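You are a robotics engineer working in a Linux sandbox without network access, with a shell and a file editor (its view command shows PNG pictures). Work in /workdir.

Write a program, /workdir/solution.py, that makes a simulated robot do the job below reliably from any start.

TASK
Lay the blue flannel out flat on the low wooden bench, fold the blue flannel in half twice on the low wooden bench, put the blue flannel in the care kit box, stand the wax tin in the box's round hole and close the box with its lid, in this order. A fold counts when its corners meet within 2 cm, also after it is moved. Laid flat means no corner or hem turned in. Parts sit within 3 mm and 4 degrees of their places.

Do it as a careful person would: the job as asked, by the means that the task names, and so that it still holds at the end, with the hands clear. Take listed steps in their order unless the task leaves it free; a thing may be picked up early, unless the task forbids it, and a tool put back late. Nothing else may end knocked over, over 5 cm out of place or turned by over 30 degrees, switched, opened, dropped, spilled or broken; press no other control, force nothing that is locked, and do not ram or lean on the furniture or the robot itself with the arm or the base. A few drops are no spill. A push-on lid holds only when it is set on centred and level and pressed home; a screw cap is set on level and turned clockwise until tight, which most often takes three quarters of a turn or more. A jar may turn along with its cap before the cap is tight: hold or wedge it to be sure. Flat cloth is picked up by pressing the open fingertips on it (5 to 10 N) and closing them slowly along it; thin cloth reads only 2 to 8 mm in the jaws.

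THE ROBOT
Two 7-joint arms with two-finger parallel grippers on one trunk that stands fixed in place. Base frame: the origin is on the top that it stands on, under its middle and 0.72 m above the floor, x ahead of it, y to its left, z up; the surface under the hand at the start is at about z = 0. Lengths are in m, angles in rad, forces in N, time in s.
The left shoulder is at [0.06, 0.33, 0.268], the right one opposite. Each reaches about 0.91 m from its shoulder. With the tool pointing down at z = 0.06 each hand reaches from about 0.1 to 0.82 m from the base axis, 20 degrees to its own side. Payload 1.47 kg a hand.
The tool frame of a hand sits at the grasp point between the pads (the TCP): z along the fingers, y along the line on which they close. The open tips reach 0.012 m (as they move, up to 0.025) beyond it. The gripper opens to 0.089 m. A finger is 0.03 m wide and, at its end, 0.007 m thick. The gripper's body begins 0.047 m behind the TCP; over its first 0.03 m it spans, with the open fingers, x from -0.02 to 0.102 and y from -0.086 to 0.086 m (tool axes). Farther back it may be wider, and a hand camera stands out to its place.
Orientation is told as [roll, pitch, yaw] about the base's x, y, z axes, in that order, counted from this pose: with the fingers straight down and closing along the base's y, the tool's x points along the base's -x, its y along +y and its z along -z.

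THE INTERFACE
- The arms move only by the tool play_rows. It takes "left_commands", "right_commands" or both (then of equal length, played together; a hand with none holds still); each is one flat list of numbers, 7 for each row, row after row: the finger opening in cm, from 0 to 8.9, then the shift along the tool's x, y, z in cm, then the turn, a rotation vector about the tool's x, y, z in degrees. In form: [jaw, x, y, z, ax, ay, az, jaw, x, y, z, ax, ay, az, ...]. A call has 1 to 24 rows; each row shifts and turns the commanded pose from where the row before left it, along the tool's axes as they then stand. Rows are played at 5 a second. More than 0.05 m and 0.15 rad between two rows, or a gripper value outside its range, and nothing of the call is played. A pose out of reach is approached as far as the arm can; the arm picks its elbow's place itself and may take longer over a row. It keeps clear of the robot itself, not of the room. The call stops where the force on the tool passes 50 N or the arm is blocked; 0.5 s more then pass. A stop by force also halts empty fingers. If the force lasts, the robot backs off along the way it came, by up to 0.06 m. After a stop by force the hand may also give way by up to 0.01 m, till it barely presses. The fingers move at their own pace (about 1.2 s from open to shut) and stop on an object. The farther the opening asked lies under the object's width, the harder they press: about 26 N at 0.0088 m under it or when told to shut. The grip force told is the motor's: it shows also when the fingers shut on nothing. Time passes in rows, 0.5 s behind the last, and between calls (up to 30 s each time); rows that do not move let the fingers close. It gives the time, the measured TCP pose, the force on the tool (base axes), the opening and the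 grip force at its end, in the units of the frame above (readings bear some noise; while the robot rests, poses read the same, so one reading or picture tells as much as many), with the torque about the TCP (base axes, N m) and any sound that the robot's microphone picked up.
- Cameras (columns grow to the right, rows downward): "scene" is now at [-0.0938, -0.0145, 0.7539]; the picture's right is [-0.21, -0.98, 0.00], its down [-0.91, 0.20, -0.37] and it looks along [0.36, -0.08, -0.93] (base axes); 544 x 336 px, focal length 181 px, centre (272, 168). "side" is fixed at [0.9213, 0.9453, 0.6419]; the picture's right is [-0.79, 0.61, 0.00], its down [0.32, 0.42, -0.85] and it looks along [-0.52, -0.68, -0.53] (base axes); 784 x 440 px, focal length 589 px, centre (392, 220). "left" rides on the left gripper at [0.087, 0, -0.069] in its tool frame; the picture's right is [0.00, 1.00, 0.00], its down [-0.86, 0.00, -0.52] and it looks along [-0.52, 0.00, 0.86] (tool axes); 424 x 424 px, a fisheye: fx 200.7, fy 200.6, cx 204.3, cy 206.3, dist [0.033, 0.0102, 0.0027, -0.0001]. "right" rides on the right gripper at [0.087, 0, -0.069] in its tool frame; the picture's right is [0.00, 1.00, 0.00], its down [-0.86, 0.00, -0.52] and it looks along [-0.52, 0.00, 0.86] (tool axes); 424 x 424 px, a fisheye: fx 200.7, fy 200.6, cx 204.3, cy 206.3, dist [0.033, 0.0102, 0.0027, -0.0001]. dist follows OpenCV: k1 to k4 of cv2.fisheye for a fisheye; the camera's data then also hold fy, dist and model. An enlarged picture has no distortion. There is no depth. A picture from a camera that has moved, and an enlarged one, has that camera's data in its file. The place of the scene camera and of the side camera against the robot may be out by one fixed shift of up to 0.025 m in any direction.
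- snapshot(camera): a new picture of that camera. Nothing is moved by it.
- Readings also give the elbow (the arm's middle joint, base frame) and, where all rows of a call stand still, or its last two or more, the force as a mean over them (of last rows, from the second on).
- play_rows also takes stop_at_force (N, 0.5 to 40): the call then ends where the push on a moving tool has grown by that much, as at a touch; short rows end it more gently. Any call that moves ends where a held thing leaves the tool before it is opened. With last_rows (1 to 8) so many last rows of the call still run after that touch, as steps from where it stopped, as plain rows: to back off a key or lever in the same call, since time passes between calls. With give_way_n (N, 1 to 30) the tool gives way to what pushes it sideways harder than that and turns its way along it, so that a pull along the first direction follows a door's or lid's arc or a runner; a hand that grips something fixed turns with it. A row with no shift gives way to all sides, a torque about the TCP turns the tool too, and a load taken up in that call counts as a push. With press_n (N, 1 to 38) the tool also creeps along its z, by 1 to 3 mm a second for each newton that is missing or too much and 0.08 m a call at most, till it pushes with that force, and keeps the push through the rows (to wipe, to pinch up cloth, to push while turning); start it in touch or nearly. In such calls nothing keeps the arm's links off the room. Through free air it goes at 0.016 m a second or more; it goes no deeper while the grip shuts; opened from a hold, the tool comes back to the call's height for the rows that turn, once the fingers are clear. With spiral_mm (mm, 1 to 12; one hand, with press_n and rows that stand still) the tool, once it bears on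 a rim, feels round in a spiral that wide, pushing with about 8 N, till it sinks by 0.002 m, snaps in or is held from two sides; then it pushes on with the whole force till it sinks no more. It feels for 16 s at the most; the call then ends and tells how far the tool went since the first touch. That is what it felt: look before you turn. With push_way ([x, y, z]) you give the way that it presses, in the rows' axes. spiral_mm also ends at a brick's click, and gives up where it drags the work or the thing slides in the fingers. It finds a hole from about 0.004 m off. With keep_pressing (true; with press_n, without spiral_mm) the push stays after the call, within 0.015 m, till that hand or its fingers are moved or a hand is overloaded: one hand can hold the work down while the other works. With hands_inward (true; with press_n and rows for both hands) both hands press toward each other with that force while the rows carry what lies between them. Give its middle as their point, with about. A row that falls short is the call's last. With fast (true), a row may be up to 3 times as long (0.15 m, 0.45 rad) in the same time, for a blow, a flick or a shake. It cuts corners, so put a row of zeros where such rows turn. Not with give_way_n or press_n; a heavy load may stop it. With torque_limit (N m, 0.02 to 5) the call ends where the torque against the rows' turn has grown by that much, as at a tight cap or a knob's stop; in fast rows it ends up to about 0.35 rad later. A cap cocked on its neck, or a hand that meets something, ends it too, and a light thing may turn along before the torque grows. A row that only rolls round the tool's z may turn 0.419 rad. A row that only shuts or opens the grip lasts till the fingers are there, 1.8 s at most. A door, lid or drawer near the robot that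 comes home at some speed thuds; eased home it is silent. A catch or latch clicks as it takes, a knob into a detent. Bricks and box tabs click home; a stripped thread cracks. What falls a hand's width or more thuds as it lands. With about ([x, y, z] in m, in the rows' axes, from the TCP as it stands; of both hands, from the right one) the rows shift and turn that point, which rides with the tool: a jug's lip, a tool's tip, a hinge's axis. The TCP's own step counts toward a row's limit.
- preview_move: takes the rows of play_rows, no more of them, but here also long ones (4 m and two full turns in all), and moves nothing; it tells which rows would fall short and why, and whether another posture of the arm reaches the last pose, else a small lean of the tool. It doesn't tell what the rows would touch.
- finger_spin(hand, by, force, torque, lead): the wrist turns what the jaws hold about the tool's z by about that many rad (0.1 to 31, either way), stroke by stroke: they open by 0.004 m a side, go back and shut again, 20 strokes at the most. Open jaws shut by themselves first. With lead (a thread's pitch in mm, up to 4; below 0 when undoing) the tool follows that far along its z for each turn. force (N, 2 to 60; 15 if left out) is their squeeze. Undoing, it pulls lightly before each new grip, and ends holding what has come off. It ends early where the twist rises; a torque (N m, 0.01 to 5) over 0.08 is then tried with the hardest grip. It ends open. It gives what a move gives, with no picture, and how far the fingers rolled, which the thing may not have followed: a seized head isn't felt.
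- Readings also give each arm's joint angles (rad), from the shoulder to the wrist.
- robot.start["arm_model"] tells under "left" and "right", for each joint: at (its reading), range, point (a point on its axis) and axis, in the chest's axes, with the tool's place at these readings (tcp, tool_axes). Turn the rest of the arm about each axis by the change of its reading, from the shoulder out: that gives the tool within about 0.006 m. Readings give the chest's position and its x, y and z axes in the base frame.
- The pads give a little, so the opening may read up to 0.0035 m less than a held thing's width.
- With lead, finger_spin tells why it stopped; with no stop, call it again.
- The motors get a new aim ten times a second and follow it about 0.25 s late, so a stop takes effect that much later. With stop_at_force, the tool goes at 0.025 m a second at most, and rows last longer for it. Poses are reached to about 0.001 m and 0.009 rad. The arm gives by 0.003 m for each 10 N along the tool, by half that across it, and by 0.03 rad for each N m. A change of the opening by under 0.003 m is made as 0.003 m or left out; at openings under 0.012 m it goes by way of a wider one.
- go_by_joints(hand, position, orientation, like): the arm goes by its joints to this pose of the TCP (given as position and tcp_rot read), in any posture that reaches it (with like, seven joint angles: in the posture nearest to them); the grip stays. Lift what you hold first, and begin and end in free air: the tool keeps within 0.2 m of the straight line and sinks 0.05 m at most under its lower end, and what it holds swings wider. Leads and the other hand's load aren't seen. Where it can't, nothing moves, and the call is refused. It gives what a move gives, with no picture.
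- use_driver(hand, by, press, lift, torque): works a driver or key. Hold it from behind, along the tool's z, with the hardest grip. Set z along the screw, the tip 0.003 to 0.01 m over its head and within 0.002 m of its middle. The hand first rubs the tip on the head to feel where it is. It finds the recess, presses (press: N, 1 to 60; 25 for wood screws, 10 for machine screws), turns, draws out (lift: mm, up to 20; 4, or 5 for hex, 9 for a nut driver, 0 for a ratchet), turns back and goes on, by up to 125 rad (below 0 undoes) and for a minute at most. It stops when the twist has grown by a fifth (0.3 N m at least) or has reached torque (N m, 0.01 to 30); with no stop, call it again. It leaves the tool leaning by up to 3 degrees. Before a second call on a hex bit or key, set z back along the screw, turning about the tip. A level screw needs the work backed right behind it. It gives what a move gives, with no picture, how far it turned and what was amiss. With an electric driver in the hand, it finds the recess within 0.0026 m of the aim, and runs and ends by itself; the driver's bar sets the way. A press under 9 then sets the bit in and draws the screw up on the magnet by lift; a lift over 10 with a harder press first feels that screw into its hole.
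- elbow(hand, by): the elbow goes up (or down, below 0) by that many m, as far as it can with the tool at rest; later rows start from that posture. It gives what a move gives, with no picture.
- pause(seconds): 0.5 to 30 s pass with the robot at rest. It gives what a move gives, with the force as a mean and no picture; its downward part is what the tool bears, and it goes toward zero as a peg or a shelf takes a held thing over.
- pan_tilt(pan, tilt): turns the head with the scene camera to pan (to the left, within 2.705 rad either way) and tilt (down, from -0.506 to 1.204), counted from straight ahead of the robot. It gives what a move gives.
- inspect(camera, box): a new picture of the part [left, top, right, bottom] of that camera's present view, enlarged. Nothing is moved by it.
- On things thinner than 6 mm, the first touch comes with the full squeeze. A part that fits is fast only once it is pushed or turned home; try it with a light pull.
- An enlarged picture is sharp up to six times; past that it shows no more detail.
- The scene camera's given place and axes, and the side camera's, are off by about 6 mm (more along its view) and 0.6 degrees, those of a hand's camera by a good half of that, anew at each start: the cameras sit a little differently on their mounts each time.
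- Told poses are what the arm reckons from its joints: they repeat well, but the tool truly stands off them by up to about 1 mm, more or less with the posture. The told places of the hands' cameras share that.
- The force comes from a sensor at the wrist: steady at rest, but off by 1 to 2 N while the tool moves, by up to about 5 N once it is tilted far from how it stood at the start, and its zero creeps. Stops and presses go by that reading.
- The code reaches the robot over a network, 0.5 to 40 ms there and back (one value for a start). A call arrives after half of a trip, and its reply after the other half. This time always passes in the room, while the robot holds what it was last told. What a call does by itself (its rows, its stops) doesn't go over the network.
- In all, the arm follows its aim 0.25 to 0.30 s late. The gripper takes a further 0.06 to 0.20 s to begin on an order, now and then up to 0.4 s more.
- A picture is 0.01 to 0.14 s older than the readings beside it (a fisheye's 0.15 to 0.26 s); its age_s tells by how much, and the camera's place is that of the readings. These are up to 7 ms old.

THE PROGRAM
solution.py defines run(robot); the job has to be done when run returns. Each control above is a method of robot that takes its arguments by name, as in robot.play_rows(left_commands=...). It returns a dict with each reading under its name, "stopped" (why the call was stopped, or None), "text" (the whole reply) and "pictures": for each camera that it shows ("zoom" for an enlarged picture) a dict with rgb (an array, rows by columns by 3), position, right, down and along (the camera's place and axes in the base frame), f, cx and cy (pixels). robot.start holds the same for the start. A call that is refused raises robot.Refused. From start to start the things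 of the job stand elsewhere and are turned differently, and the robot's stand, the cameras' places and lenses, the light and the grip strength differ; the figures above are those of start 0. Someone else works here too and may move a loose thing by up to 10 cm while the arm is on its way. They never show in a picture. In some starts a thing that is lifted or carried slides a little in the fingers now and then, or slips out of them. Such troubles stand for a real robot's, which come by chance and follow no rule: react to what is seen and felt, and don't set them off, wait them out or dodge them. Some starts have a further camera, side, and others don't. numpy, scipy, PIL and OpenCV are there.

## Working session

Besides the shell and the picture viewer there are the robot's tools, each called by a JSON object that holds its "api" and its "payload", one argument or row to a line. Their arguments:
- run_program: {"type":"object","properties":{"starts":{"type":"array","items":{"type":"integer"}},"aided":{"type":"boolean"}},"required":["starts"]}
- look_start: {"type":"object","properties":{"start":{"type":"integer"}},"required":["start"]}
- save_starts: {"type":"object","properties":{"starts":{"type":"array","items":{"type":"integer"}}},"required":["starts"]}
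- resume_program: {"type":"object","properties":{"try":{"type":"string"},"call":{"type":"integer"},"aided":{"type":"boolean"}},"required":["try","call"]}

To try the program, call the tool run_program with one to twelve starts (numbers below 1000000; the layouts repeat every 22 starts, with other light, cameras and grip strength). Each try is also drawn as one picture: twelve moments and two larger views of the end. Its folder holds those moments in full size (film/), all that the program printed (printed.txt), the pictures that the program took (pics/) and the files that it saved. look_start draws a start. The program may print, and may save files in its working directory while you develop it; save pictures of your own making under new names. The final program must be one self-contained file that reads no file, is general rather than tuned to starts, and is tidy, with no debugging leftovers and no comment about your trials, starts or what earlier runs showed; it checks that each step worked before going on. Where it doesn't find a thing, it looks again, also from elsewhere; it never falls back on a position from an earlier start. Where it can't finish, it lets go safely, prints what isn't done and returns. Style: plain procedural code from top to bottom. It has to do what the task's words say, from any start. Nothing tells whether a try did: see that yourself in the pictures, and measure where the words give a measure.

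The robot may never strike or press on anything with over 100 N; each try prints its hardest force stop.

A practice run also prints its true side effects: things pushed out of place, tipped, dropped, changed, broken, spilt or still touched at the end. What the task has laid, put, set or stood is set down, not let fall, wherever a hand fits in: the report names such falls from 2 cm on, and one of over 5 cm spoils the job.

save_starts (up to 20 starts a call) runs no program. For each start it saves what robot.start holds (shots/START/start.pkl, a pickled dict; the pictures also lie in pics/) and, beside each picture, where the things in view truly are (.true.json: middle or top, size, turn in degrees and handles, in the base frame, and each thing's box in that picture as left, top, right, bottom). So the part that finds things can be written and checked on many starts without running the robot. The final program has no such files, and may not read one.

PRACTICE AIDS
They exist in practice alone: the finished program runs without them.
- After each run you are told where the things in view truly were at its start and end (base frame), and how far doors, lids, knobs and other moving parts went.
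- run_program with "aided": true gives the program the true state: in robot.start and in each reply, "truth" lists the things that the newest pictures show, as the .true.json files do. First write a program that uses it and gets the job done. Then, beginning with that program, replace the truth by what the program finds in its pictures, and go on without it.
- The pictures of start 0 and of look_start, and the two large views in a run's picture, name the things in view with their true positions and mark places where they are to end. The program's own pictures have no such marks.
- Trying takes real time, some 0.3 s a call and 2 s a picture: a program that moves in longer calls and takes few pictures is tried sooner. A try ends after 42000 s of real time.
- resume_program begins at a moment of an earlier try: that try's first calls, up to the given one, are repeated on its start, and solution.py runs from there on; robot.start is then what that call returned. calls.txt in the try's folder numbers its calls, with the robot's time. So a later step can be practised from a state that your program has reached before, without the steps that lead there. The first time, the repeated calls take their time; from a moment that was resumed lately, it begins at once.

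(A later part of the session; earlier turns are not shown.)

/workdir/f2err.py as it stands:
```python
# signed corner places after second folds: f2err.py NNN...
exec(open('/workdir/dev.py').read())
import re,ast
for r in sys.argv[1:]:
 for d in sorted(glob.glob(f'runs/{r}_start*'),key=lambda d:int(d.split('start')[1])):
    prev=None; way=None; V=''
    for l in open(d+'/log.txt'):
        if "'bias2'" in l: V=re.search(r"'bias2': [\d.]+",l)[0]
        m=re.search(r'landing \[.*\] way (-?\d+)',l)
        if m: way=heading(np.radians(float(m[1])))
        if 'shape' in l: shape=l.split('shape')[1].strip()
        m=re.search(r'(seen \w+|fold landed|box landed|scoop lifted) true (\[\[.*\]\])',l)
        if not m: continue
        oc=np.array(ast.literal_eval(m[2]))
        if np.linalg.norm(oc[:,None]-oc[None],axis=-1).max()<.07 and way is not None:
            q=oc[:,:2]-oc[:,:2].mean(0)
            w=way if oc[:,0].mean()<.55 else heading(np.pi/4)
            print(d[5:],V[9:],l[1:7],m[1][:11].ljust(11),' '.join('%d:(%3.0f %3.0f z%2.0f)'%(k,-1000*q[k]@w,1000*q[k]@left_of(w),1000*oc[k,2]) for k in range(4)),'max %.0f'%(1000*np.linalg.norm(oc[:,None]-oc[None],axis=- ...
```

View /tmp/a.png

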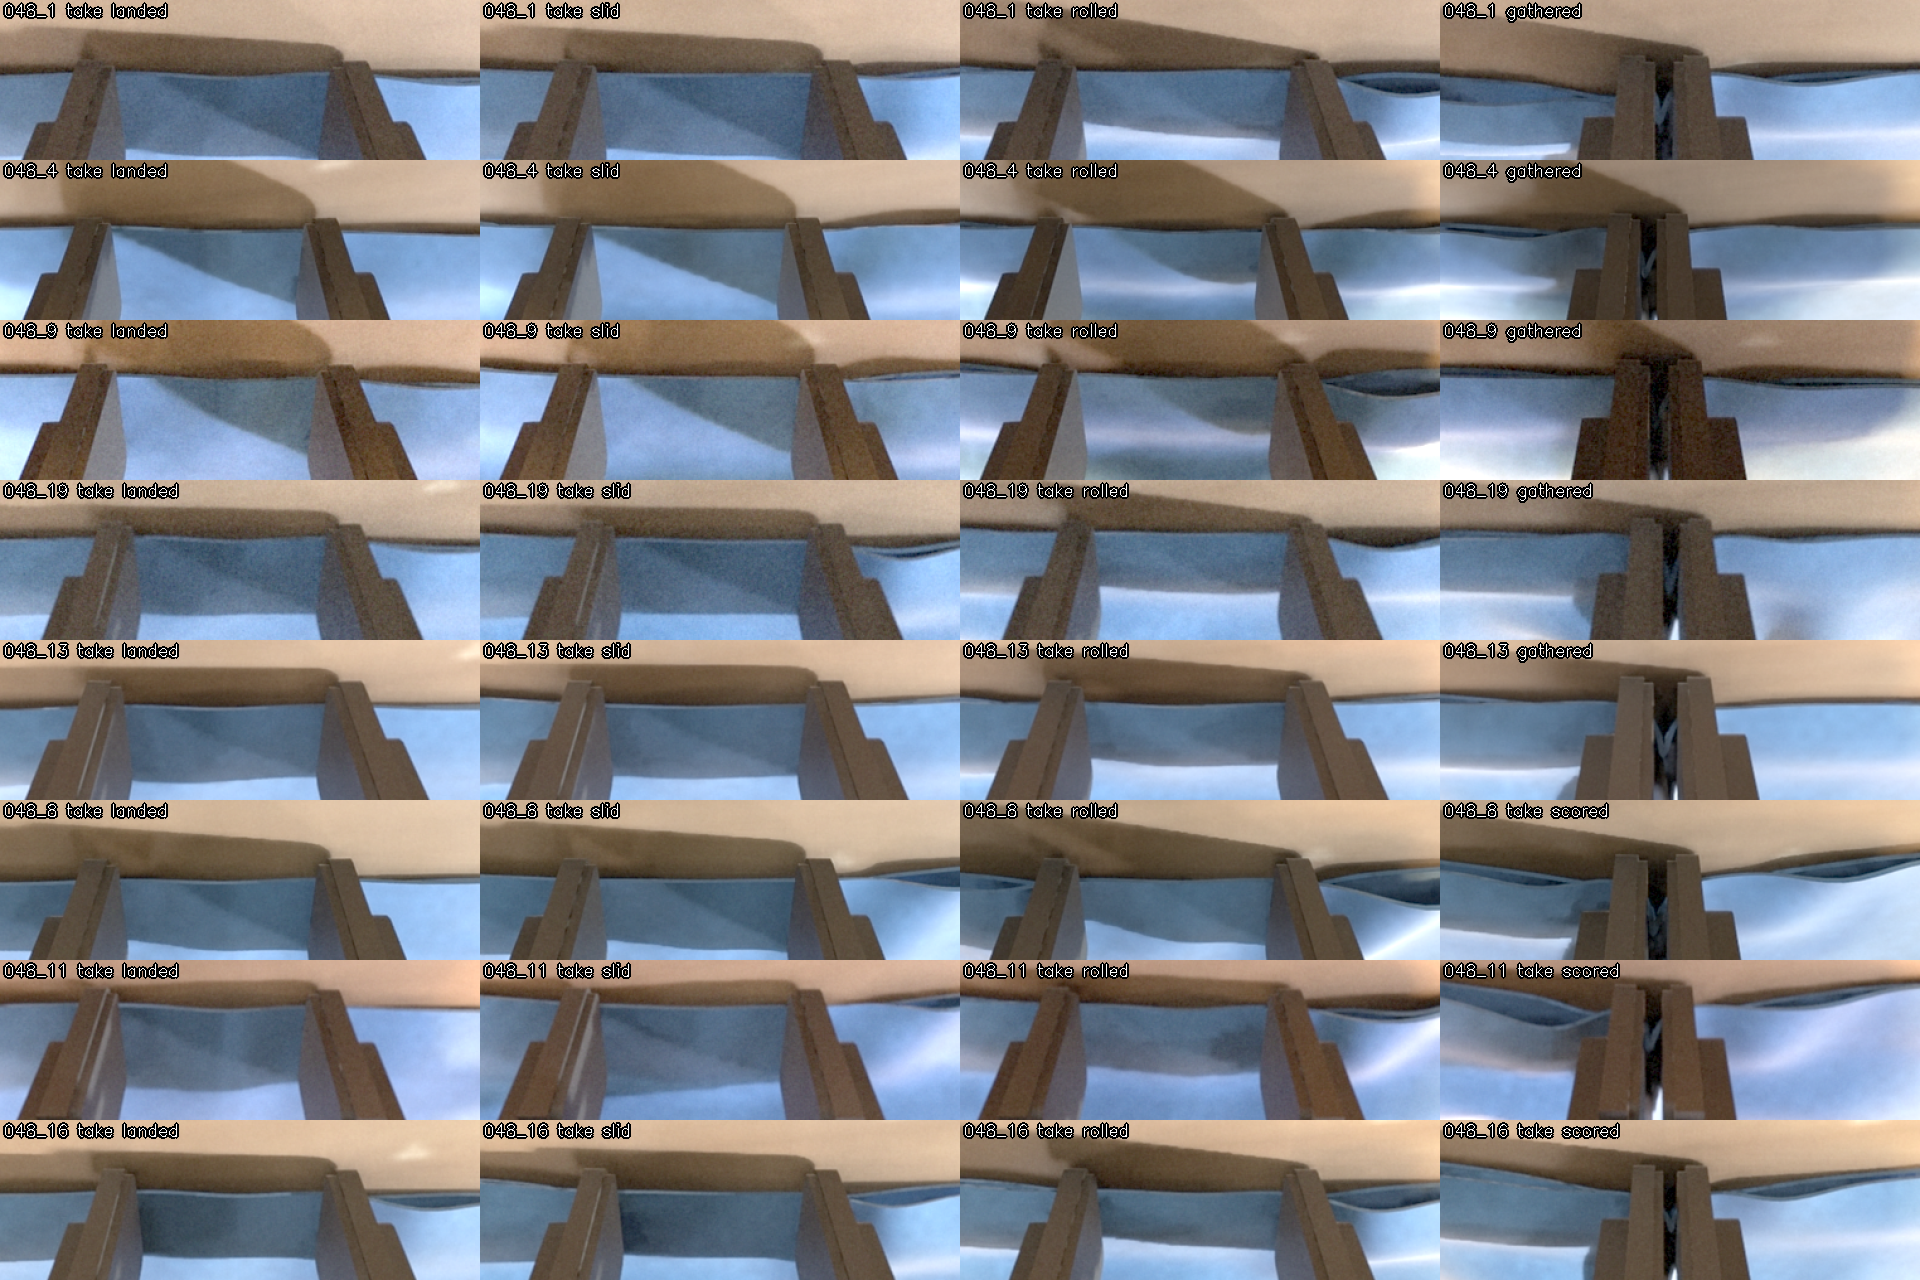

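```bash
cd /workdir; python3 f2err.py 039 040 043 044 045 046 047 048 | sed 's/_start/_/; s/rect //' | cut -c1-150 | awk '$0 !~ /scoop/' | awk '{k=$1; line=$0; if (k!=p) print ""; p=k; print}' | grep -v '^$' | sed "s/ 0.0 / /" | cut -c1-135 | head -150
```

```text
039_2  336.2 fold landed 0:(  4   2 z 3) 1:(  2  -4 z 2) 2:( -6  -1 z 1) 3:(  1   3 z 7) max 10 
039_2  345.9 seen 2      0:(  4   2 z 3) 1:(  1  -4 z 2) 2:( -7  -0 z 1) 3:(  2   2 z 7) max 11 566] 0.156 0.158 gap 0.0021
039_2  365.1 box landed  0:(  8  -1 z10) 1:(  4  -2 z 8) 2:( -0   1 z 7) 3:(-11   2 z12) max 20 
039_2  370.8 seen 2      0:(  7  -1 z10) 1:(  4  -2 z 8) 2:( -0   1 z 7) 3:(-11   3 z11) max 19 556] 0.151 0.157 gap 0.0044
039_3  311.4 fold landed 0:(  2 -12 z11) 1:(-27   4 z 1) 2:( 11   4 z 1) 3:( 14   3 z 7) max 42 
039_3  323.5 seen None   0:(  1 -12 z12) 1:(-28   4 z 1) 2:( 12   4 z 1) 3:( 15   3 z 8) max 43 585] 0.157 0.169 gap 0.0135
039_6  290.6 fold landed 0:( 14  -6 z 1) 1:( -1  -1 z 2) 2:(-18   7 z 2) 3:(  5   0 z 5) max 35 
039_6  299.7 seen None   0:( 14  -6 z 1) 1:( -1  -2 z 2) 2:(-18   7 z 2) 3:(  5   1 z 5) max 35 646] 0.160 0.165 gap 0.0076
039_9  255.4 fold landed 0:(  4   1 z 6) 1:(  2  -3 z 4) 2:( -7   4 z 2) 3:(  1  -2 z 9) max 12 
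039_9  265.0 seen 2      0:(  4   1 z 6) 1:(  2  -3 z 4) 2:( -7   4 z 2) 3:(  1  -1 z 9) max 12 553] 0.154 0.156 gap 0.0101
039_9  283.4 box landed  0:(  2   1 z11) 1:( -1  -1 z 9) 2:( -2   6 z 7) 3:(  1  -6 z14) max 15 
039_9  289.4 seen None   0:(  2   0 z11) 1:( -1  -1 z 9) 2:( -2   6 z 7) 3:(  1  -6 z14) max 14 499] 0.150 0.153 gap 0.0135
039_10  371.4 fold landed 0:(  3   1 z 2) 1:( -2  -2 z 2) 2:( -4  -0 z 1) 3:(  2   1 z 6) max 8 
039_10  382.4 seen 2      0:(  3   2 z 2) 1:( -2  -2 z 2) 2:( -4  -0 z 1) 3:(  2   0 z 7) max 8 54 ] 0.152 0.156 gap 0.0033
039_10  403.0 box landed  0:(  7   1 z 9) 1:(  4  -4 z 8) 2:(  1   2 z 7) 3:(-11   1 z15) max 19 
039_10  409.1 seen 2      0:(  8   1 z 9) 1:(  3  -4 z 8) 2:(  1   2 z 7) 3:(-11   1 z15) max 20 547] 0.150 0.158 gap 0.0050
039_13  238.1 fold landed 0:(  4   2 z 4) 1:(  1  -5 z 2) 2:( -6   4 z 1) 3:(  1  -1 z 9) max 12 
039_13  248.7 seen 2      0:(  4   2 z 4) 1:(  1  -5 z 2) 2:( -6   4 z 2) 3:(  1  -1 z 9) max 11 572] 0.157 0.158 gap 0.0049
039_13  266.6 box landed  0:(  2   2 z 9) 1:(  0  -3 z 8) 2:( -5   4 z 6) 3:(  2  -4 z13) max 13 
039_13  272.8 seen 2      0:(  2   2 z 9) 1:(  0  -3 z 8) 2:( -5   4 z 6) 3:(  2  -4 z13) max 13 518] 0.152 0.157 gap 0.0072
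039_16  276.8 fold landed 0:(  4   4 z 5) 1:(  6  -1 z 3) 2:( -4   2 z 2) 3:( -7  -6 z19) max 21 
039_16  287.7 seen 2      0:(  4   3 z 5) 1:(  7  -0 z 3) 2:( -4   2 z 2) 3:( -6  -5 z19) max 21 533] 0.152 0.156 gap 0.0032
039_16  306.6 box landed  0:( 11   1 z11) 1:( 11   1 z 9) 2:(  1   2 z 7) 3:(-22  -4 z23) max 36 
039_16  312.5 seen 2      0:( 10   1 z11) 1:( 10   1 z 9) 2:(  1   2 z 7) 3:(-21  -3 z23) max 35 571] 0.150 0.158 gap 0.0061
039_17  283.3 fold landed 0:( -0  -2 z14) 1:(-11  -4 z 1) 2:( -4  -4 z 1) 3:( 15  11 z 9) max 32 
039_17  297.0 seen None   0:( -0  -2 z14) 1:(-11  -4 z 1) 2:( -4  -4 z 1) 3:( 15  11 z 9) max 32 679] 0.160 0.170 gap 0.0146
039_19  234.4 fold landed 0:(  2   4 z 3) 1:( -0  -5 z 2) 2:( -4   1 z 1) 3:(  2  -0 z 8) max 9 
039_19  244.8 seen 2      0:(  3   4 z 3) 1:( -1  -5 z 2) 2:( -4   1 z 1) 3:(  2  -0 z 8) max 10 532] 0.152 0.156 gap 0.0038
039_19  262.9 box landed  0:(  5   2 z 9) 1:(  3  -5 z 8) 2:(  3  -1 z 6) 3:(-11   4 z12) max 18 
039_19  268.6 seen 2      0:(  5   2 z 9) 1:(  3  -5 z 8) 2:(  2  -1 z 6) 3:(-10   4 z12) max 17 493] 0.152 0.152 gap 0.0055
039_21  247.8 fold landed 0:(  3   2 z 1) 1:(  2  -4 z 1) 2:( -6   4 z 1) 3:(  1  -2 z 8) max 12 
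039_21  257.6 seen 2      0:(  4   2 z 1) 1:(  2  -4 z 1) 2:( -7   4 z 1) 3:(  1  -2 z 8) max 12 538] 0.151 0.154 gap 0.0036
039_21  278.2 box landed  0:(  7   1 z 8) 1:(  5  -2 z 7) 2:(  0   5 z 7) 3:(-12  -3 z11) max 19 
039_21  284.7 seen 2      0:(  6   1 z 8) 1:(  5  -2 z 7) 2:( -0   4 z 6) 3:(-10  -3 z12) max 17 519] 0.152 0.153 gap 0.0059
040_2  272.6 fold landed 0:(  3   2 z 3) 1:(  2  -6 z 2) 2:( -5   2 z 1) 3:(  1   2 z 7) max 11 
040_2  282.2 seen 2      0:(  3   3 z 3) 1:(  2  -6 z 2) 2:( -6   2 z 1) 3:(  1   1 z 7) max 11 547] 0.153 0.157 gap 0.0025
040_2  301.4 box landed  0:(  8   1 z 8) 1:(  5  -5 z 7) 2:( -2   2 z 6) 3:(-11   2 z13) max 20 
040_2  307.1 seen 2      0:(  8   1 z 8) 1:(  5  -5 z 7) 2:( -2   2 z 6) 3:(-11   2 z13) max 19 539] 0.150 0.156 gap 0.0058
040_3  277.1 fold landed 0:(  7  -4 z 9) 1:(-20   8 z 1) 2:(  4  -0 z 1) 3:(  8  -4 z 7) max 31 
040_3  286.2 seen 2      0:(  7  -4 z 9) 1:(-20   8 z 1) 2:(  5  -1 z 1) 3:(  8  -3 z 7) max 31 576] 0.158 0.158 gap 0.0027
040_3  306.0 box landed  0:(  1  -3 z15) 1:( -1   5 z 6) 2:( -0   2 z 7) 3:(  1  -3 z13) max 12 
040_3  312.6 seen 2      0:(  1  -3 z15) 1:( -1   5 z 6) 2:( -0   2 z 7) 3:(  1  -3 z13) max 12 524] 0.156 0.161 gap 0.0053
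040_9  296.4 fold landed 0:(-15 -22 z 3) 1:(-20 -26 z 1) 2:( 16  20 z 1) 3:( 19  28 z 3) max 67 
040_9  305.7 seen None   0:(-14 -22 z 4) 1:(-21 -26 z 1) 2:( 16  20 z 1) 3:( 19  28 z 4) max 67 65 ] 0.169 0.187 gap 0.0030
040_10  278.4 fold landed 0:(  6   2 z 3) 1:(  1  -2 z 2) 2:( -7  -1 z 1) 3:(  1   1 z 9) max 13 
040_10  289.3 seen 2      0:(  5   2 z 3) 1:(  1  -2 z 2) 2:( -7  -1 z 1) 3:(  1   1 z 9) max 13 543] 0.154 0.156 gap 0.0022
040_10  309.5 box landed  0:(  2   1 z 9) 1:(  0  -1 z 8) 2:( -2   4 z 7) 3:( -1  -3 z16) max 12 
040_10  315.4 seen 2      0:(  2   1 z 9) 1:( -0  -1 z 7) 2:( -2   4 z 7) 3:( -0  -3 z15) max 10 491] 0.149 0.151 gap 0.0038
040_15  381.9 fold landed 0:(  7   4 z 2) 1:(  4  -5 z 2) 2:( -4   2 z 1) 3:( -6  -2 z21) max 23 
040_15  391.0 seen 2      0:(  6   4 z 2) 1:(  3  -5 z 2) 2:( -5   2 z 1) 3:( -5  -2 z21) max 23 555] 0.154 0.158 gap 0.0020
040_15  413.2 box landed  0:(  7   3 z10) 1:(  4  -1 z 9) 2:(  4   5 z 7) 3:(-14  -7 z24) max 27 
040_15  419.5 seen 2      0:(  6   3 z10) 1:(  4  -2 z 8) 2:(  3   5 z 7) 3:(-14  -7 z24) max 27 495] 0.150 0.151 gap 0.0042
040_18  236.2 fold landed 0:(  3   1 z14) 1:(-10  -2 z 1) 2:(  3   1 z 2) 3:(  5  -0 z12) max 19 
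040_18  246.9 seen 2      0:(  2   1 z13) 1:( -9  -1 z 1) 2:(  2   1 z 2) 3:(  5  -0 z12) max 18 565] 0.153 0.156 gap 0.0025
040_18  266.5 box landed  0:(  1  -1 z18) 1:( -2   2 z 6) 2:(  1   0 z 8) 3:(  1  -1 z16) max 13 
040_18  273.3 seen 2      0:(  1  -1 z18) 1:( -2   2 z 6) 2:(  1   0 z 8) 3:(  1  -1 z16) max 13 507] 0.150 0.152 gap 0.0030
040_19  218.9 fold landed 0:(  4   5 z 2) 1:(  2  -8 z 2) 2:( -6   1 z 2) 3:(  0   2 z 7) max 13 
040_19  229.2 seen 2      0:(  4   5 z 2) 1:(  2  -8 z 2) 2:( -6   1 z 2) 3:(  0   2 z 8) max 13 557] 0.154 0.158 gap 0.0017
040_19  247.0 box landed  0:(  1   3 z 9) 1:(  0  -5 z 8) 2:( -2   4 z 7) 3:(  0  -2 z14) max 10 
040_19  253.0 seen 2      0:(  1   2 z 9) 1:(  0  -5 z 7) 2:( -2   4 z 7) 3:(  0  -1 z13) max 9 503] 0.151 0.152 gap 0.0049
040_21  228.8 fold landed 0:(  3  -2 z13) 1:( -8   1 z 1) 2:(  3   3 z 1) 3:(  3  -2 z10) max 17 
040_21  237.7 seen 2      0:(  3  -1 z13) 1:( -9   1 z 1) 2:(  3   3 z 1) 3:(  2  -1 z10) max 17 559] 0.155 0.156 gap 0.0035
040_21  255.4 box landed  0:(  2  -3 z19) 1:( -2   4 z 6) 2:(  0   2 z 8) 3:( -0  -3 z16) max 15 
040_21  262.6 seen 2      0:(  2  -3 z19) 1:( -3   4 z 6) 2:(  0   2 z 8) 3:(  0  -3 z16) max 15 506] 0.152 0.153 gap 0.0057
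043_4  309.0 fold landed 0:(  6  -2 z 1) 1:(  2  -1 z 1) 2:(-10   5 z 1) 3:(  1  -2 z11) max 17 
043_4  318.1 seen 2      0:(  6  -2 z 1) 1:(  2  -1 z 1) 2:(-10   5 z 1) 3:(  2  -2 z11) max 18 534] 0.155 0.155 gap 0.0060
043_4  336.6 box landed  0:(  3  -1 z 9) 1:(  0  -1 z 7) 2:( -3   5 z 6) 3:( -1  -4 z16) max 14 
043_4  343.9 seen 2      0:(  3  -1 z 9) 1:(  0  -1 z 7) 2:( -3   5 z 6) 3:(  0  -4 z14) max 12 495] 0.150 0.153 gap 0.0069
043_8  243.8 fold landed 0:(  8   2 z 1) 1:(  7 -11 z 1) 2:(-12   3 z 1) 3:( -3   5 z 9) max 24 
043_8  254.6 seen None   0:(  8   3 z 1) 1:(  7 -11 z 1) 2:(-12   4 z 1) 3:( -3   5 z 9) max 24 621] 0.156 0.162 gap 0.0035
043_10  439.7 fold landed 0:(  3  -3 z 3) 1:(  3   2 z 1) 2:(-10   3 z 2) 3:(  5  -3 z10) max 18 
043_10  449.1 seen 2      0:(  3  -3 z 3) 1:(  3   3 z 1) 2:(-11   3 z 2) 3:(  4  -2 z10) max 18 53 ] 0.156 0.156 gap 0.0048
043_10  469.6 box landed  0:(  7  -8 z 9) 1:(  5   5 z11) 2:( -3   7 z 9) 3:( -9  -4 z14) max 18 
043_10  475.6 seen 2      0:(  7  -8 z 9) 1:(  5   6 z11) 2:( -4   7 z 9) 3:( -8  -5 z14) max 18 536] 0.157 0.158 gap 0.0152
043_13  232.7 fold landed 0:(  6   2 z 2) 1:(  3  -5 z 2) 2:( -7   0 z 1) 3:( -1   3 z 9) max 13 
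043_13  242.9 seen 2      0:(  6   2 z 2) 1:(  3  -5 z 2) 2:( -7   0 z 1) 3:( -1   3 z 9) max 13 565] 0.155 0.159 gap 0.0023
043_13  262.1 box landed  0:(  4   1 z 9) 1:(  1  -4 z 7) 2:( -1   2 z 6) 3:( -4  -0 z16) max 11 
043_13  268.2 seen 2      0:(  3   1 z 9) 1:(  1  -3 z 7) 2:( -2   2 z 6) 3:( -2  -1 z14) max 8 482] 0.150 0.150 gap 0.0051
043_15  328.6 fold landed 0:(  4   3 z 3) 1:(  2  -8 z 2) 2:( -6   1 z 1) 3:(  1   5 z10) max 15 
043_15  338.5 seen 2      0:(  4   3 z 3) 1:(  2  -8 z 2) 2:( -6   1 z 1) 3:(  1   5 z10) max 15 561] 0.156 0.157 gap 0.0017
043_15  359.0 box landed  0:(  6   1 z 9) 1:(  2  -4 z 8) 2:(  2   3 z 6) 3:(-10   1 z14) max 16 
043_15  366.7 seen 2      0:(  5   1 z 9) 1:(  2  -4 z 8) 2:(  2   3 z 6) 3:( -9   1 z15) max 16 497] 0.151 0.151 gap 0.0051
043_16  451.6 fold landed 0:(-13 -21 z 4) 1:(-23 -26 z 1) 2:( 18  25 z 1) 3:( 18  22 z 2) max 65 
043_16  461.4 seen None   0:(-13 -21 z 4) 1:(-22 -26 z 1) 2:( 18  25 z 1) 3:( 17  22 z 2) max 65 575] 0.165 0.187 gap 0.0042
043_19  316.1 fold landed 0:(  6   1 z 3) 1:(  2  -4 z 2) 2:( -7   2 z 1) 3:( -1   1 z11) max 13 
043_19  325.9 seen 2      0:(  6   1 z 3) 1:(  1  -5 z 2) 2:( -7   2 z 1) 3:( -0   1 z11) max 13 565] 0.155 0.158 gap 0.0022
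043_19  343.5 box landed  0:(  2   1 z10) 1:( -0  -2 z 8) 2:( -0   5 z 6) 3:( -2  -4 z17) max 14 
043_19  349.4 seen 2      0:(  2   1 z10) 1:( -1  -2 z 8) 2:( -1   5 z 6) 3:( -0  -4 z16) max 13 518] 0.150 0.154 gap 0.0059
043_20  440.8 fold landed 0:(  7  -1 z 3) 1:(  6  -2 z 1) 2:( -7   6 z 1) 3:( -6  -3 z13) max 17 
043_20  450.9 seen 2      0:(  8  -1 z 3) 1:(  6  -2 z 1) 2:( -7   6 z 1) 3:( -6  -3 z12) max 17 572] 0.157 0.159 gap 0.0083
043_20  472.1 box landed  0:(  7  -0 z 8) 1:(  5   1 z 7) 2:( -3   6 z 6) 3:( -9  -7 z17) max 20 
043_20  478.7 seen 2      0:(  8   0 z 8) 1:(  5   0 z 7) 2:( -4   6 z 6) 3:( -9  -7 z17) max 20 518] 0.152 0.154 gap 0.0082
044_3  305.2 fold landed 0:(  5   5 z 3) 1:(-13  -5 z 2) 2:(  1  -6 z 2) 3:(  6   6 z 1) max 22 
044_3  315.1 seen None   0:(  5   4 z 4) 1:(-13  -5 z 2) 2:(  1  -5 z 2) 3:(  7   6 z 1) max 23 606] 0.158 0.161 gap 0.0061
044_3  454.6 seen None   0:(  6 -13 z 1) 1:(-16 -10 z 2) 2:( -2 -10 z 2) 3:( 13  33 z 3) max 52 606] 0.158 0.161 gap 0.0061
044_10  287.2 fold landed 0:(  6  -0 z 3) 1:(  1  -1 z 2) 2:( -9   6 z 2) 3:(  3  -4 z 9) max 17 
044_10  297.4 seen None   0:(  5  -0 z 3) 1:(  1  -1 z 2) 2:(-10   6 z 2) 3:(  3  -4 z10) max 18 543] 0.156 0.163 gap 0.0078
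044_10  416.2 seen None   0:(  9  -5 z 4) 1:(  7  -8 z 2) 2:( -1   1 z 2) 3:(-14  13 z 1) max 30 543] 0.156 0.163 gap 0.0078
044_13  244.3 fold landed 0:(  5   0 z 4) 1:(  0  -3 z 2) 2:( -7   5 z 1) 3:(  2  -2 z 8) max 13 
044_13  255.3 seen 2      0:(  5   0 z 4) 1:(  0  -4 z 2) 2:( -7   5 z 1) 3:(  2  -1 z 8) max 13 549] 0.157 0.157 gap 0.0067
044_13  394.3 seen None   0:(  4  -7 z 1) 1:(  1  -6 z 1) 2:(-11   3 z 2) 3:(  6  10 z 5) max 18 549] 0.157 0.157 gap 0.0067
044_16  240.8 fold landed 0:(  6   1 z 2) 1:(  3  -2 z 1) 2:(-12  -0 z 1) 3:(  3   0 z 6) max 18 
044_16  250.6 seen 2      0:(  6   2 z 2) 1:(  4  -2 z 1) 2:(-12   0 z 1) 3:(  3  -0 z 6) max 18 538] 0.151 0.156 gap 0.0018
044_16  396.0 seen None   0:(-13   8 z 1) 1:(  6 -16 z 1) 2:( -6 -10 z 1) 3:( 13  19 z 1) max 36 538] 0.151 0.156 gap 0.0018
044_19  264.1 fold landed 0:( 20 -18 z 2) 1:( 14 -19 z 1) 2:(-17  17 z 1) 3:(-17  21 z 3) max 54 
044_19  273.7 seen None   0:( 20 -18 z 2) 1:( 14 -19 z 1) 2:(-17  17 z 1) 3:(-17  21 z 3) max 54 689] 0.166 0.186 gap 0.0110
044_19  424.0 seen None   0:( 17 -18 z 2) 1:( 12 -20 z 1) 2:(-17  17 z 1) 3:(-12  22 z 5) max 49 689] 0.166 0.186 gap 0.0110
044_19  508.2 seen None   0:( 18 -17 z 2) 1:( 13 -20 z 1) 2:(-17  15 z 1) 3:(-14  22 z 5) max 51 689] 0.166 0.186 gap 0.0110
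044_19  510.4 seen None   0:( 18 -17 z 2) 1:( 13 -20 z 1) 2:(-17  15 z 1) 3:(-14  22 z 5) max 51 613] 0.165 0.181 gap 0.0136
044_19  541.2 seen None   0:( 19 -16 z 2) 1:( 14 -19 z 1) 2:(-18  15 z 1) 3:(-15  21 z 5) max 51 632] 0.165 0.181 gap 0.0144
044_20  243.7 fold landed 0:(  5   1 z 2) 1:(  1  -4 z 1) 2:( -7   3 z 1) 3:(  1   1 z 9) max 11 
044_20  253.0 seen 2      0:(  5   1 z 2) 1:(  1  -4 z 1) 2:( -7   3 z 1) 3:(  1  -0 z 9) max 12 538] 0.153 0.156 gap 0.0091
044_20  388.6 seen None   0:(  7  -2 z 2) 1:(  3  -9 z 1) 2:( -5  -2 z 1) 3:( -5  13 z 1) max 24 538] 0.153 0.156 gap 0.0091
044_20  429.9 seen None   0:(  6  -2 z 2) 1:(  3  -9 z 1) 2:( -4  -2 z 1) 3:( -4  13 z 3) max 22 538] 0.153 0.156 gap 0.0091
044_20  432.8 seen None   0:(  6  -2 z 2) 1:(  3  -9 z 1) 2:( -4  -2 z 1) 3:( -4  13 z 3) max 22 614] 0.158 0.164 gap 0.0115
044_20  469.5 seen None   0:(  6  -1 z 2) 1:(  4  -9 z 1) 2:( -3  -3 z 1) 3:( -7  13 z 2) max 25 545] 0.158 0.165 gap 0.0168
044_20  498.0 seen None   0:(  7  -2 z 2) 1:(  2 -10 z 1) 2:( -5  -2 z 1) 3:( -5  14 z 1) max 25 598] 0.158 0.166 gap 0.0140
044_20  537.7 seen None   0:(  4  -4 z 1) 1:(  1 -10 z 1) 2:( -4  -1 z 1) 3:( -0  16 z 1) max 26 568] 0.158 0.167 gap 0.0132
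044_21  282.2 fold landed 0:(  3  -0 z10) 1:(-13  -4 z 1) 2:(  4   2 z 3) 3:(  5   3 z 4) max 20 
044_21  293.1 seen 2      0:(  3  -0 z12) 1:(-13  -4 z 1) 2:(  4   2 z 4) 3:(  6   3 z 4) max 20 553] 0.154 0.158 gap 0.0092
044_21  418.5 seen None   0:(  3  -5 z12) 1:(-14   1 z 1) 2:(  2   5 z 1) 3:(  9  -2 z 1) max 23 553] 0.154 0.158 gap 0.0092
045_3  465.7 fold landed 0:(  4   4 z 5) 1:( -8  -3 z 1) 2:(  1  -4 z 2) 3:(  2   2 z 4) max 14 
045_3  474.7 seen None   0:(  4   4 z 5) 1:( -8  -3 z 1) 2:(  1  -4 z 2) 3:(  2   2 z 4) max 14 059] 0.156 0.307 gap 0.0034
045_3  489.3 seen None   0:(  4   4 z 5) 1:( -8  -3 z 1) 2:(  2  -4 z 2) 3:(  2   2 z 4) max 14 059] 0.156 0.307 gap 0.0034
045_13  577.8 fold landed 0:(  3   2 z 2) 1:(  2  -4 z 1) 2:( -6   2 z 1) 3:(  1  -0 z 4) max 10 
045_13  588.6 seen 2      0:(  3   2 z 2) 1:(  2  -4 z 1) 2:( -7   2 z 1) 3:(  1  -0 z 4) max 11 567] 0.156 0.158 gap 0.0015
045_13  607.8 box landed  0:(  3   1 z 8) 1:(  2  -2 z 7) 2:(  0   0 z 6) 3:( -6   1 z11) max 10 
045_13  614.3 seen 2      0:(  4   1 z 8) 1:(  2  -2 z 7) 2:(  0   0 z 6) 3:( -6   1 z11) max 10 495] 0.151 0.151 gap 0.0020
045_13  618.5 seen None   0:(  4   1 z 8) 1:(  2  -2 z 7) 2:(  0   0 z 6) 3:( -6   1 z11) max 10 495] 0.151 0.151 gap 0.0020
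045_16  585.5 fold landed 0:(  3   2 z 3) 1:(  2  -4 z 2) 2:( -7   1 z 1) 3:(  1   1 z 7) max 11 
045_16  595.5 seen 2      0:(  4   2 z 3) 1:(  2  -4 z 2) 2:( -7   1 z 1) 3:(  1   1 z 7) max 11 555] 0.156 0.157 gap 0.0022
045_16  614.2 box landed  0:(  1   2 z 9) 1:(  2  -2 z 8) 2:(  0   1 z 6) 3:( -3  -1 z12) max 7 
045_16  620.3 seen 2      0:(  1   2 z 9) 1:(  3  -2 z 8) 2:( -0   1 z 6) 3:( -4  -1 z12) max 8 506] 0.148 0.151 gap 0.0024
045_16  624.9 seen None   0:(  1   2 z 9) 1:(  3  -2 z 8) 2:( -0   1 z 6) 3:( -4  -1 z12) max 8 506] 0.148 0.151 gap 0.0024
045_21  352.2 fold landed 0:(-12  12 z 2) 1:( 23 -21 z 1) 2:( -6   5 z 2) 3:( -6   3 z 6) max 48 
045_21  362.1 seen None   0:(-11  11 z 2) 1:( 23 -21 z 1) 2:( -6   6 z 2) 3:( -5   4 z 5) max 46 008] 0.152 0.301 gap 0.0049
045_21  375.2 seen None   0:(-11  11 z 2) 1:( 22 -21 z 1) 2:( -7   5 z 1) 3:( -4   5 z 5) max 46 008] 0.152 0.301 gap 0.0049
045_21  441.6 seen None   0:(  5   2 z 1) 1:(  5 -28 z 1) 2:(  1  24 z 4) 3:(-12   2 z 8) max 52 672] 0.154 0.178 gap 0.0086
045_21  473.0 seen None   0:(  6   3 z 1) 1:(  8 -28 z 1) 2:( -1  23 z 5) 3:(-13   3 z 7) max 52 8  ] 0.157 0.181 gap 0.0100
045_21  509.1 seen None   0:(  5   3 z 1) 1:( 10 -27 z 1) 2:( -4  22 z 4) 3:(-12   2 z 7) max 52 797] 0.156 0.180 gap 0.0097
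045_21  544.9 seen None   0:(  4   4 z 1) 1:( 14 -25 z 1) 2:( -7  22 z 5) 3:(-12  -0 z 7) max 52 801] 0.154 0.181 gap 0.0090
045_21  604.4 seen None   0:( 10   1 z 1) 1:( 19 -30 z 1) 2:( -3  21 z 4) 3:(-27   9 z 7) max 60 801] 0.154 0.181 gap 0.0090
046_0  238.9 fold landed 0:( -6  10 z 1) 1:( 20 -20 z 1) 2:( -5   2 z 1) 3:(-10   8 z 5) max 41 
046_0  247.7 seen None   0:( -6   9 z 1) 1:( 20 -20 z 1) 2:( -5   2 z 1) 3:( -8   9 z 4) max 40 635] 0.161 0.173 gap 0.0140
046_5  452.4 seen None   0:( 28  10 z 6) 1:(-21  -2 z 1) 2:( -5  -5 z 1) 3:( -2  -3 z 1) max 50 297] 0.122 0.141 gap 0.0148
046_7  231.7 fold landed 0:(  5   2 z 3) 1:(  1  -2 z 2) 2:( -6  -0 z 1) 3:(  0  -1 z 8) max 11 
046_7  242.8 seen 2      0:(  5   2 z 2) 1:(  1  -2 z 2) 2:( -6  -0 z 1) 3:(  0  -1 z 8) max 11 554] 0.153 0.157 gap 0.0027
046_7  256.0 seen 2      0:(  4   2 z 3) 1:(  0  -2 z 2) 2:( -6  -1 z 1) 3:(  1   1 z 6) max 10 542] 0.153 0.158 gap 0.0032
046_7  276.8 box landed  0:(  5   1 z 9) 1:(  1  -2 z 8) 2:(  2   3 z 6) 3:( -8  -1 z12) max 13 
046_7  282.8 seen 2      0:(  5   0 z 9) 1:(  1  -2 z 8) 2:(  1   2 z 6) 3:( -7  -1 z12) max 12 482] 0.150 0.151 gap 0.0025
```

```bash
cd /workdir; ls; ls src; wc -l src/*.py; cat build.py; cat src/e7.py
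```

```text
build.py
bz.py
cfeat.py
cfit.py
corners028.pkl
cornerset.py
cornv.py
cpair.py
cs.py
curl.py
cview.py
cz.py
dev.py
dog.py
ed.py
f2acc.py
f2data.py
f2err.py
flatf.py
folderr.py
foldf.py
g1.py
g2.py
g3.py
gath.py
geo.py
gripv.py
heapv.py
inhand.py
j.py
lab.sh
lay.py
lidh.py
m.py
mkresume.py
mock.py
ov.py
pairf.py
phase.py
pics
pr.py
raw.py
runs
second.py
seq.py
shear.py
shots
sides.py
solution.py
src
src_027
src_028
src_029
src_032
src_033
src_037
src_038
src_039
src_040
src_043
src_044
src_045
src_046
st.sh
start0
strokez.py
t_fold.py
takev.py
teasev.py
ten.py
tinf.py
tinh.py
tinv.py
tipd.py
tipe.py
tipf.py
tipg.py
tools_ov.py
tops.py
topv.py
v
zoomg.py
base.py
clothact.py
clothvis.py
devlog.py
e1.py
e2.py
e3.py
e4.py
e5.py
e6.py
e7.py
e8.py
e9.py
find.py
head.py
l1.py
l2.py
l3.py
l4.py
l5.py
motion.py
plan.py
rigid.py
rigidact.py
state.py
vis.py
    90 src/base.py
   686 src/clothact.py
   197 src/clothvis.py
   131 src/devlog.py
    45 src/e1.py
    30 src/e2.py
   108 src/e3.py
    20 src/e4.py
   155 src/e5.py
    92 src/e6.py
    25 src/e7.py
    85 src/e8.py
    99 src/e9.py
   134 src/find.py
    24 src/head.py
    28 src/l1.py
    44 src/l2.py
    34 src/l3.py
    86 src/l4.py
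    73 src/l5.py
   311 src/motion.py
   150 src/plan.py
   213 src/rigid.py
   178 src/rigidact.py
    10 src/state.py
   125 src/vis.py
  3173 total
import sys,pickle,ast
main=sys.argv[1]; starts=[int(a) for a in sys.argv[2:]]
import os
parts=['head','devlog','vis','clothvis','motion','rigid','plan','find','clothact','rigidact']+(['state'] if main[0]=='l' else [])+[main]
s='\n'.join(open(f'/workdir/src/{p}.py').read() for p in parts)
s=s.replace('XORDER',str([pickle.load(open(f'/workdir/shots/{i}/start.pkl','rb'))['left_position'] for i in starts]))
s=s.replace('XVAR',os.environ.get('VAR','{}'))
ast.parse(s); open('/workdir/solution.py','w').write(s)

ORDER = XORDER

def run(robot):
    ROBOT.update(robot.start, robot=robot)
    k = int(np.argmin(np.linalg.norm(np.array(ORDER) - robot.start["left_position"], axis=1)))
    V.update({"limit": 245, "go on": 0, "tries": 6, "thick": 0.0015, "tease": 0.07, "lead": 12, "draw": 0.007, "along": 0.021,
              "light": 3, **({"drag": 0.010, "roll": 0.3, "in": 0.0055, "twice": 0}, {"drag": 0.013, "roll": 0.2, "in": 0.007, "twice": 0}, {"drag": 0.013, "roll": 0.2, "in": 0.007, "twice": 1})[k % 3]})
    V.update(XVAR)
    log(k, V); print("k", k)
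    failed = False
    for part in (survey, pack_flannel, lambda: persist(place_tin, "tin"), lambda: failed or persist(place_lid, "lid")):
        try:
            part()
        except Trouble as e:
            note_trouble(e); free_hands(); failed = True; V["tries"] = 2
            if part is pack_flannel and not V.get("go on"): break
        except Exception:
            log(traceback.format_exc()); STAT.append(traceback.format_exc()[-150:])
            free_hands(); break
        STAT.append("@%.0f\n" % ROBOT["clock"])
        if ROBOT["clock"] > V["limit"] + 20: break
    travel({})
    log("STAT", *STAT)
    print("real", round(time.time() - T0))
```

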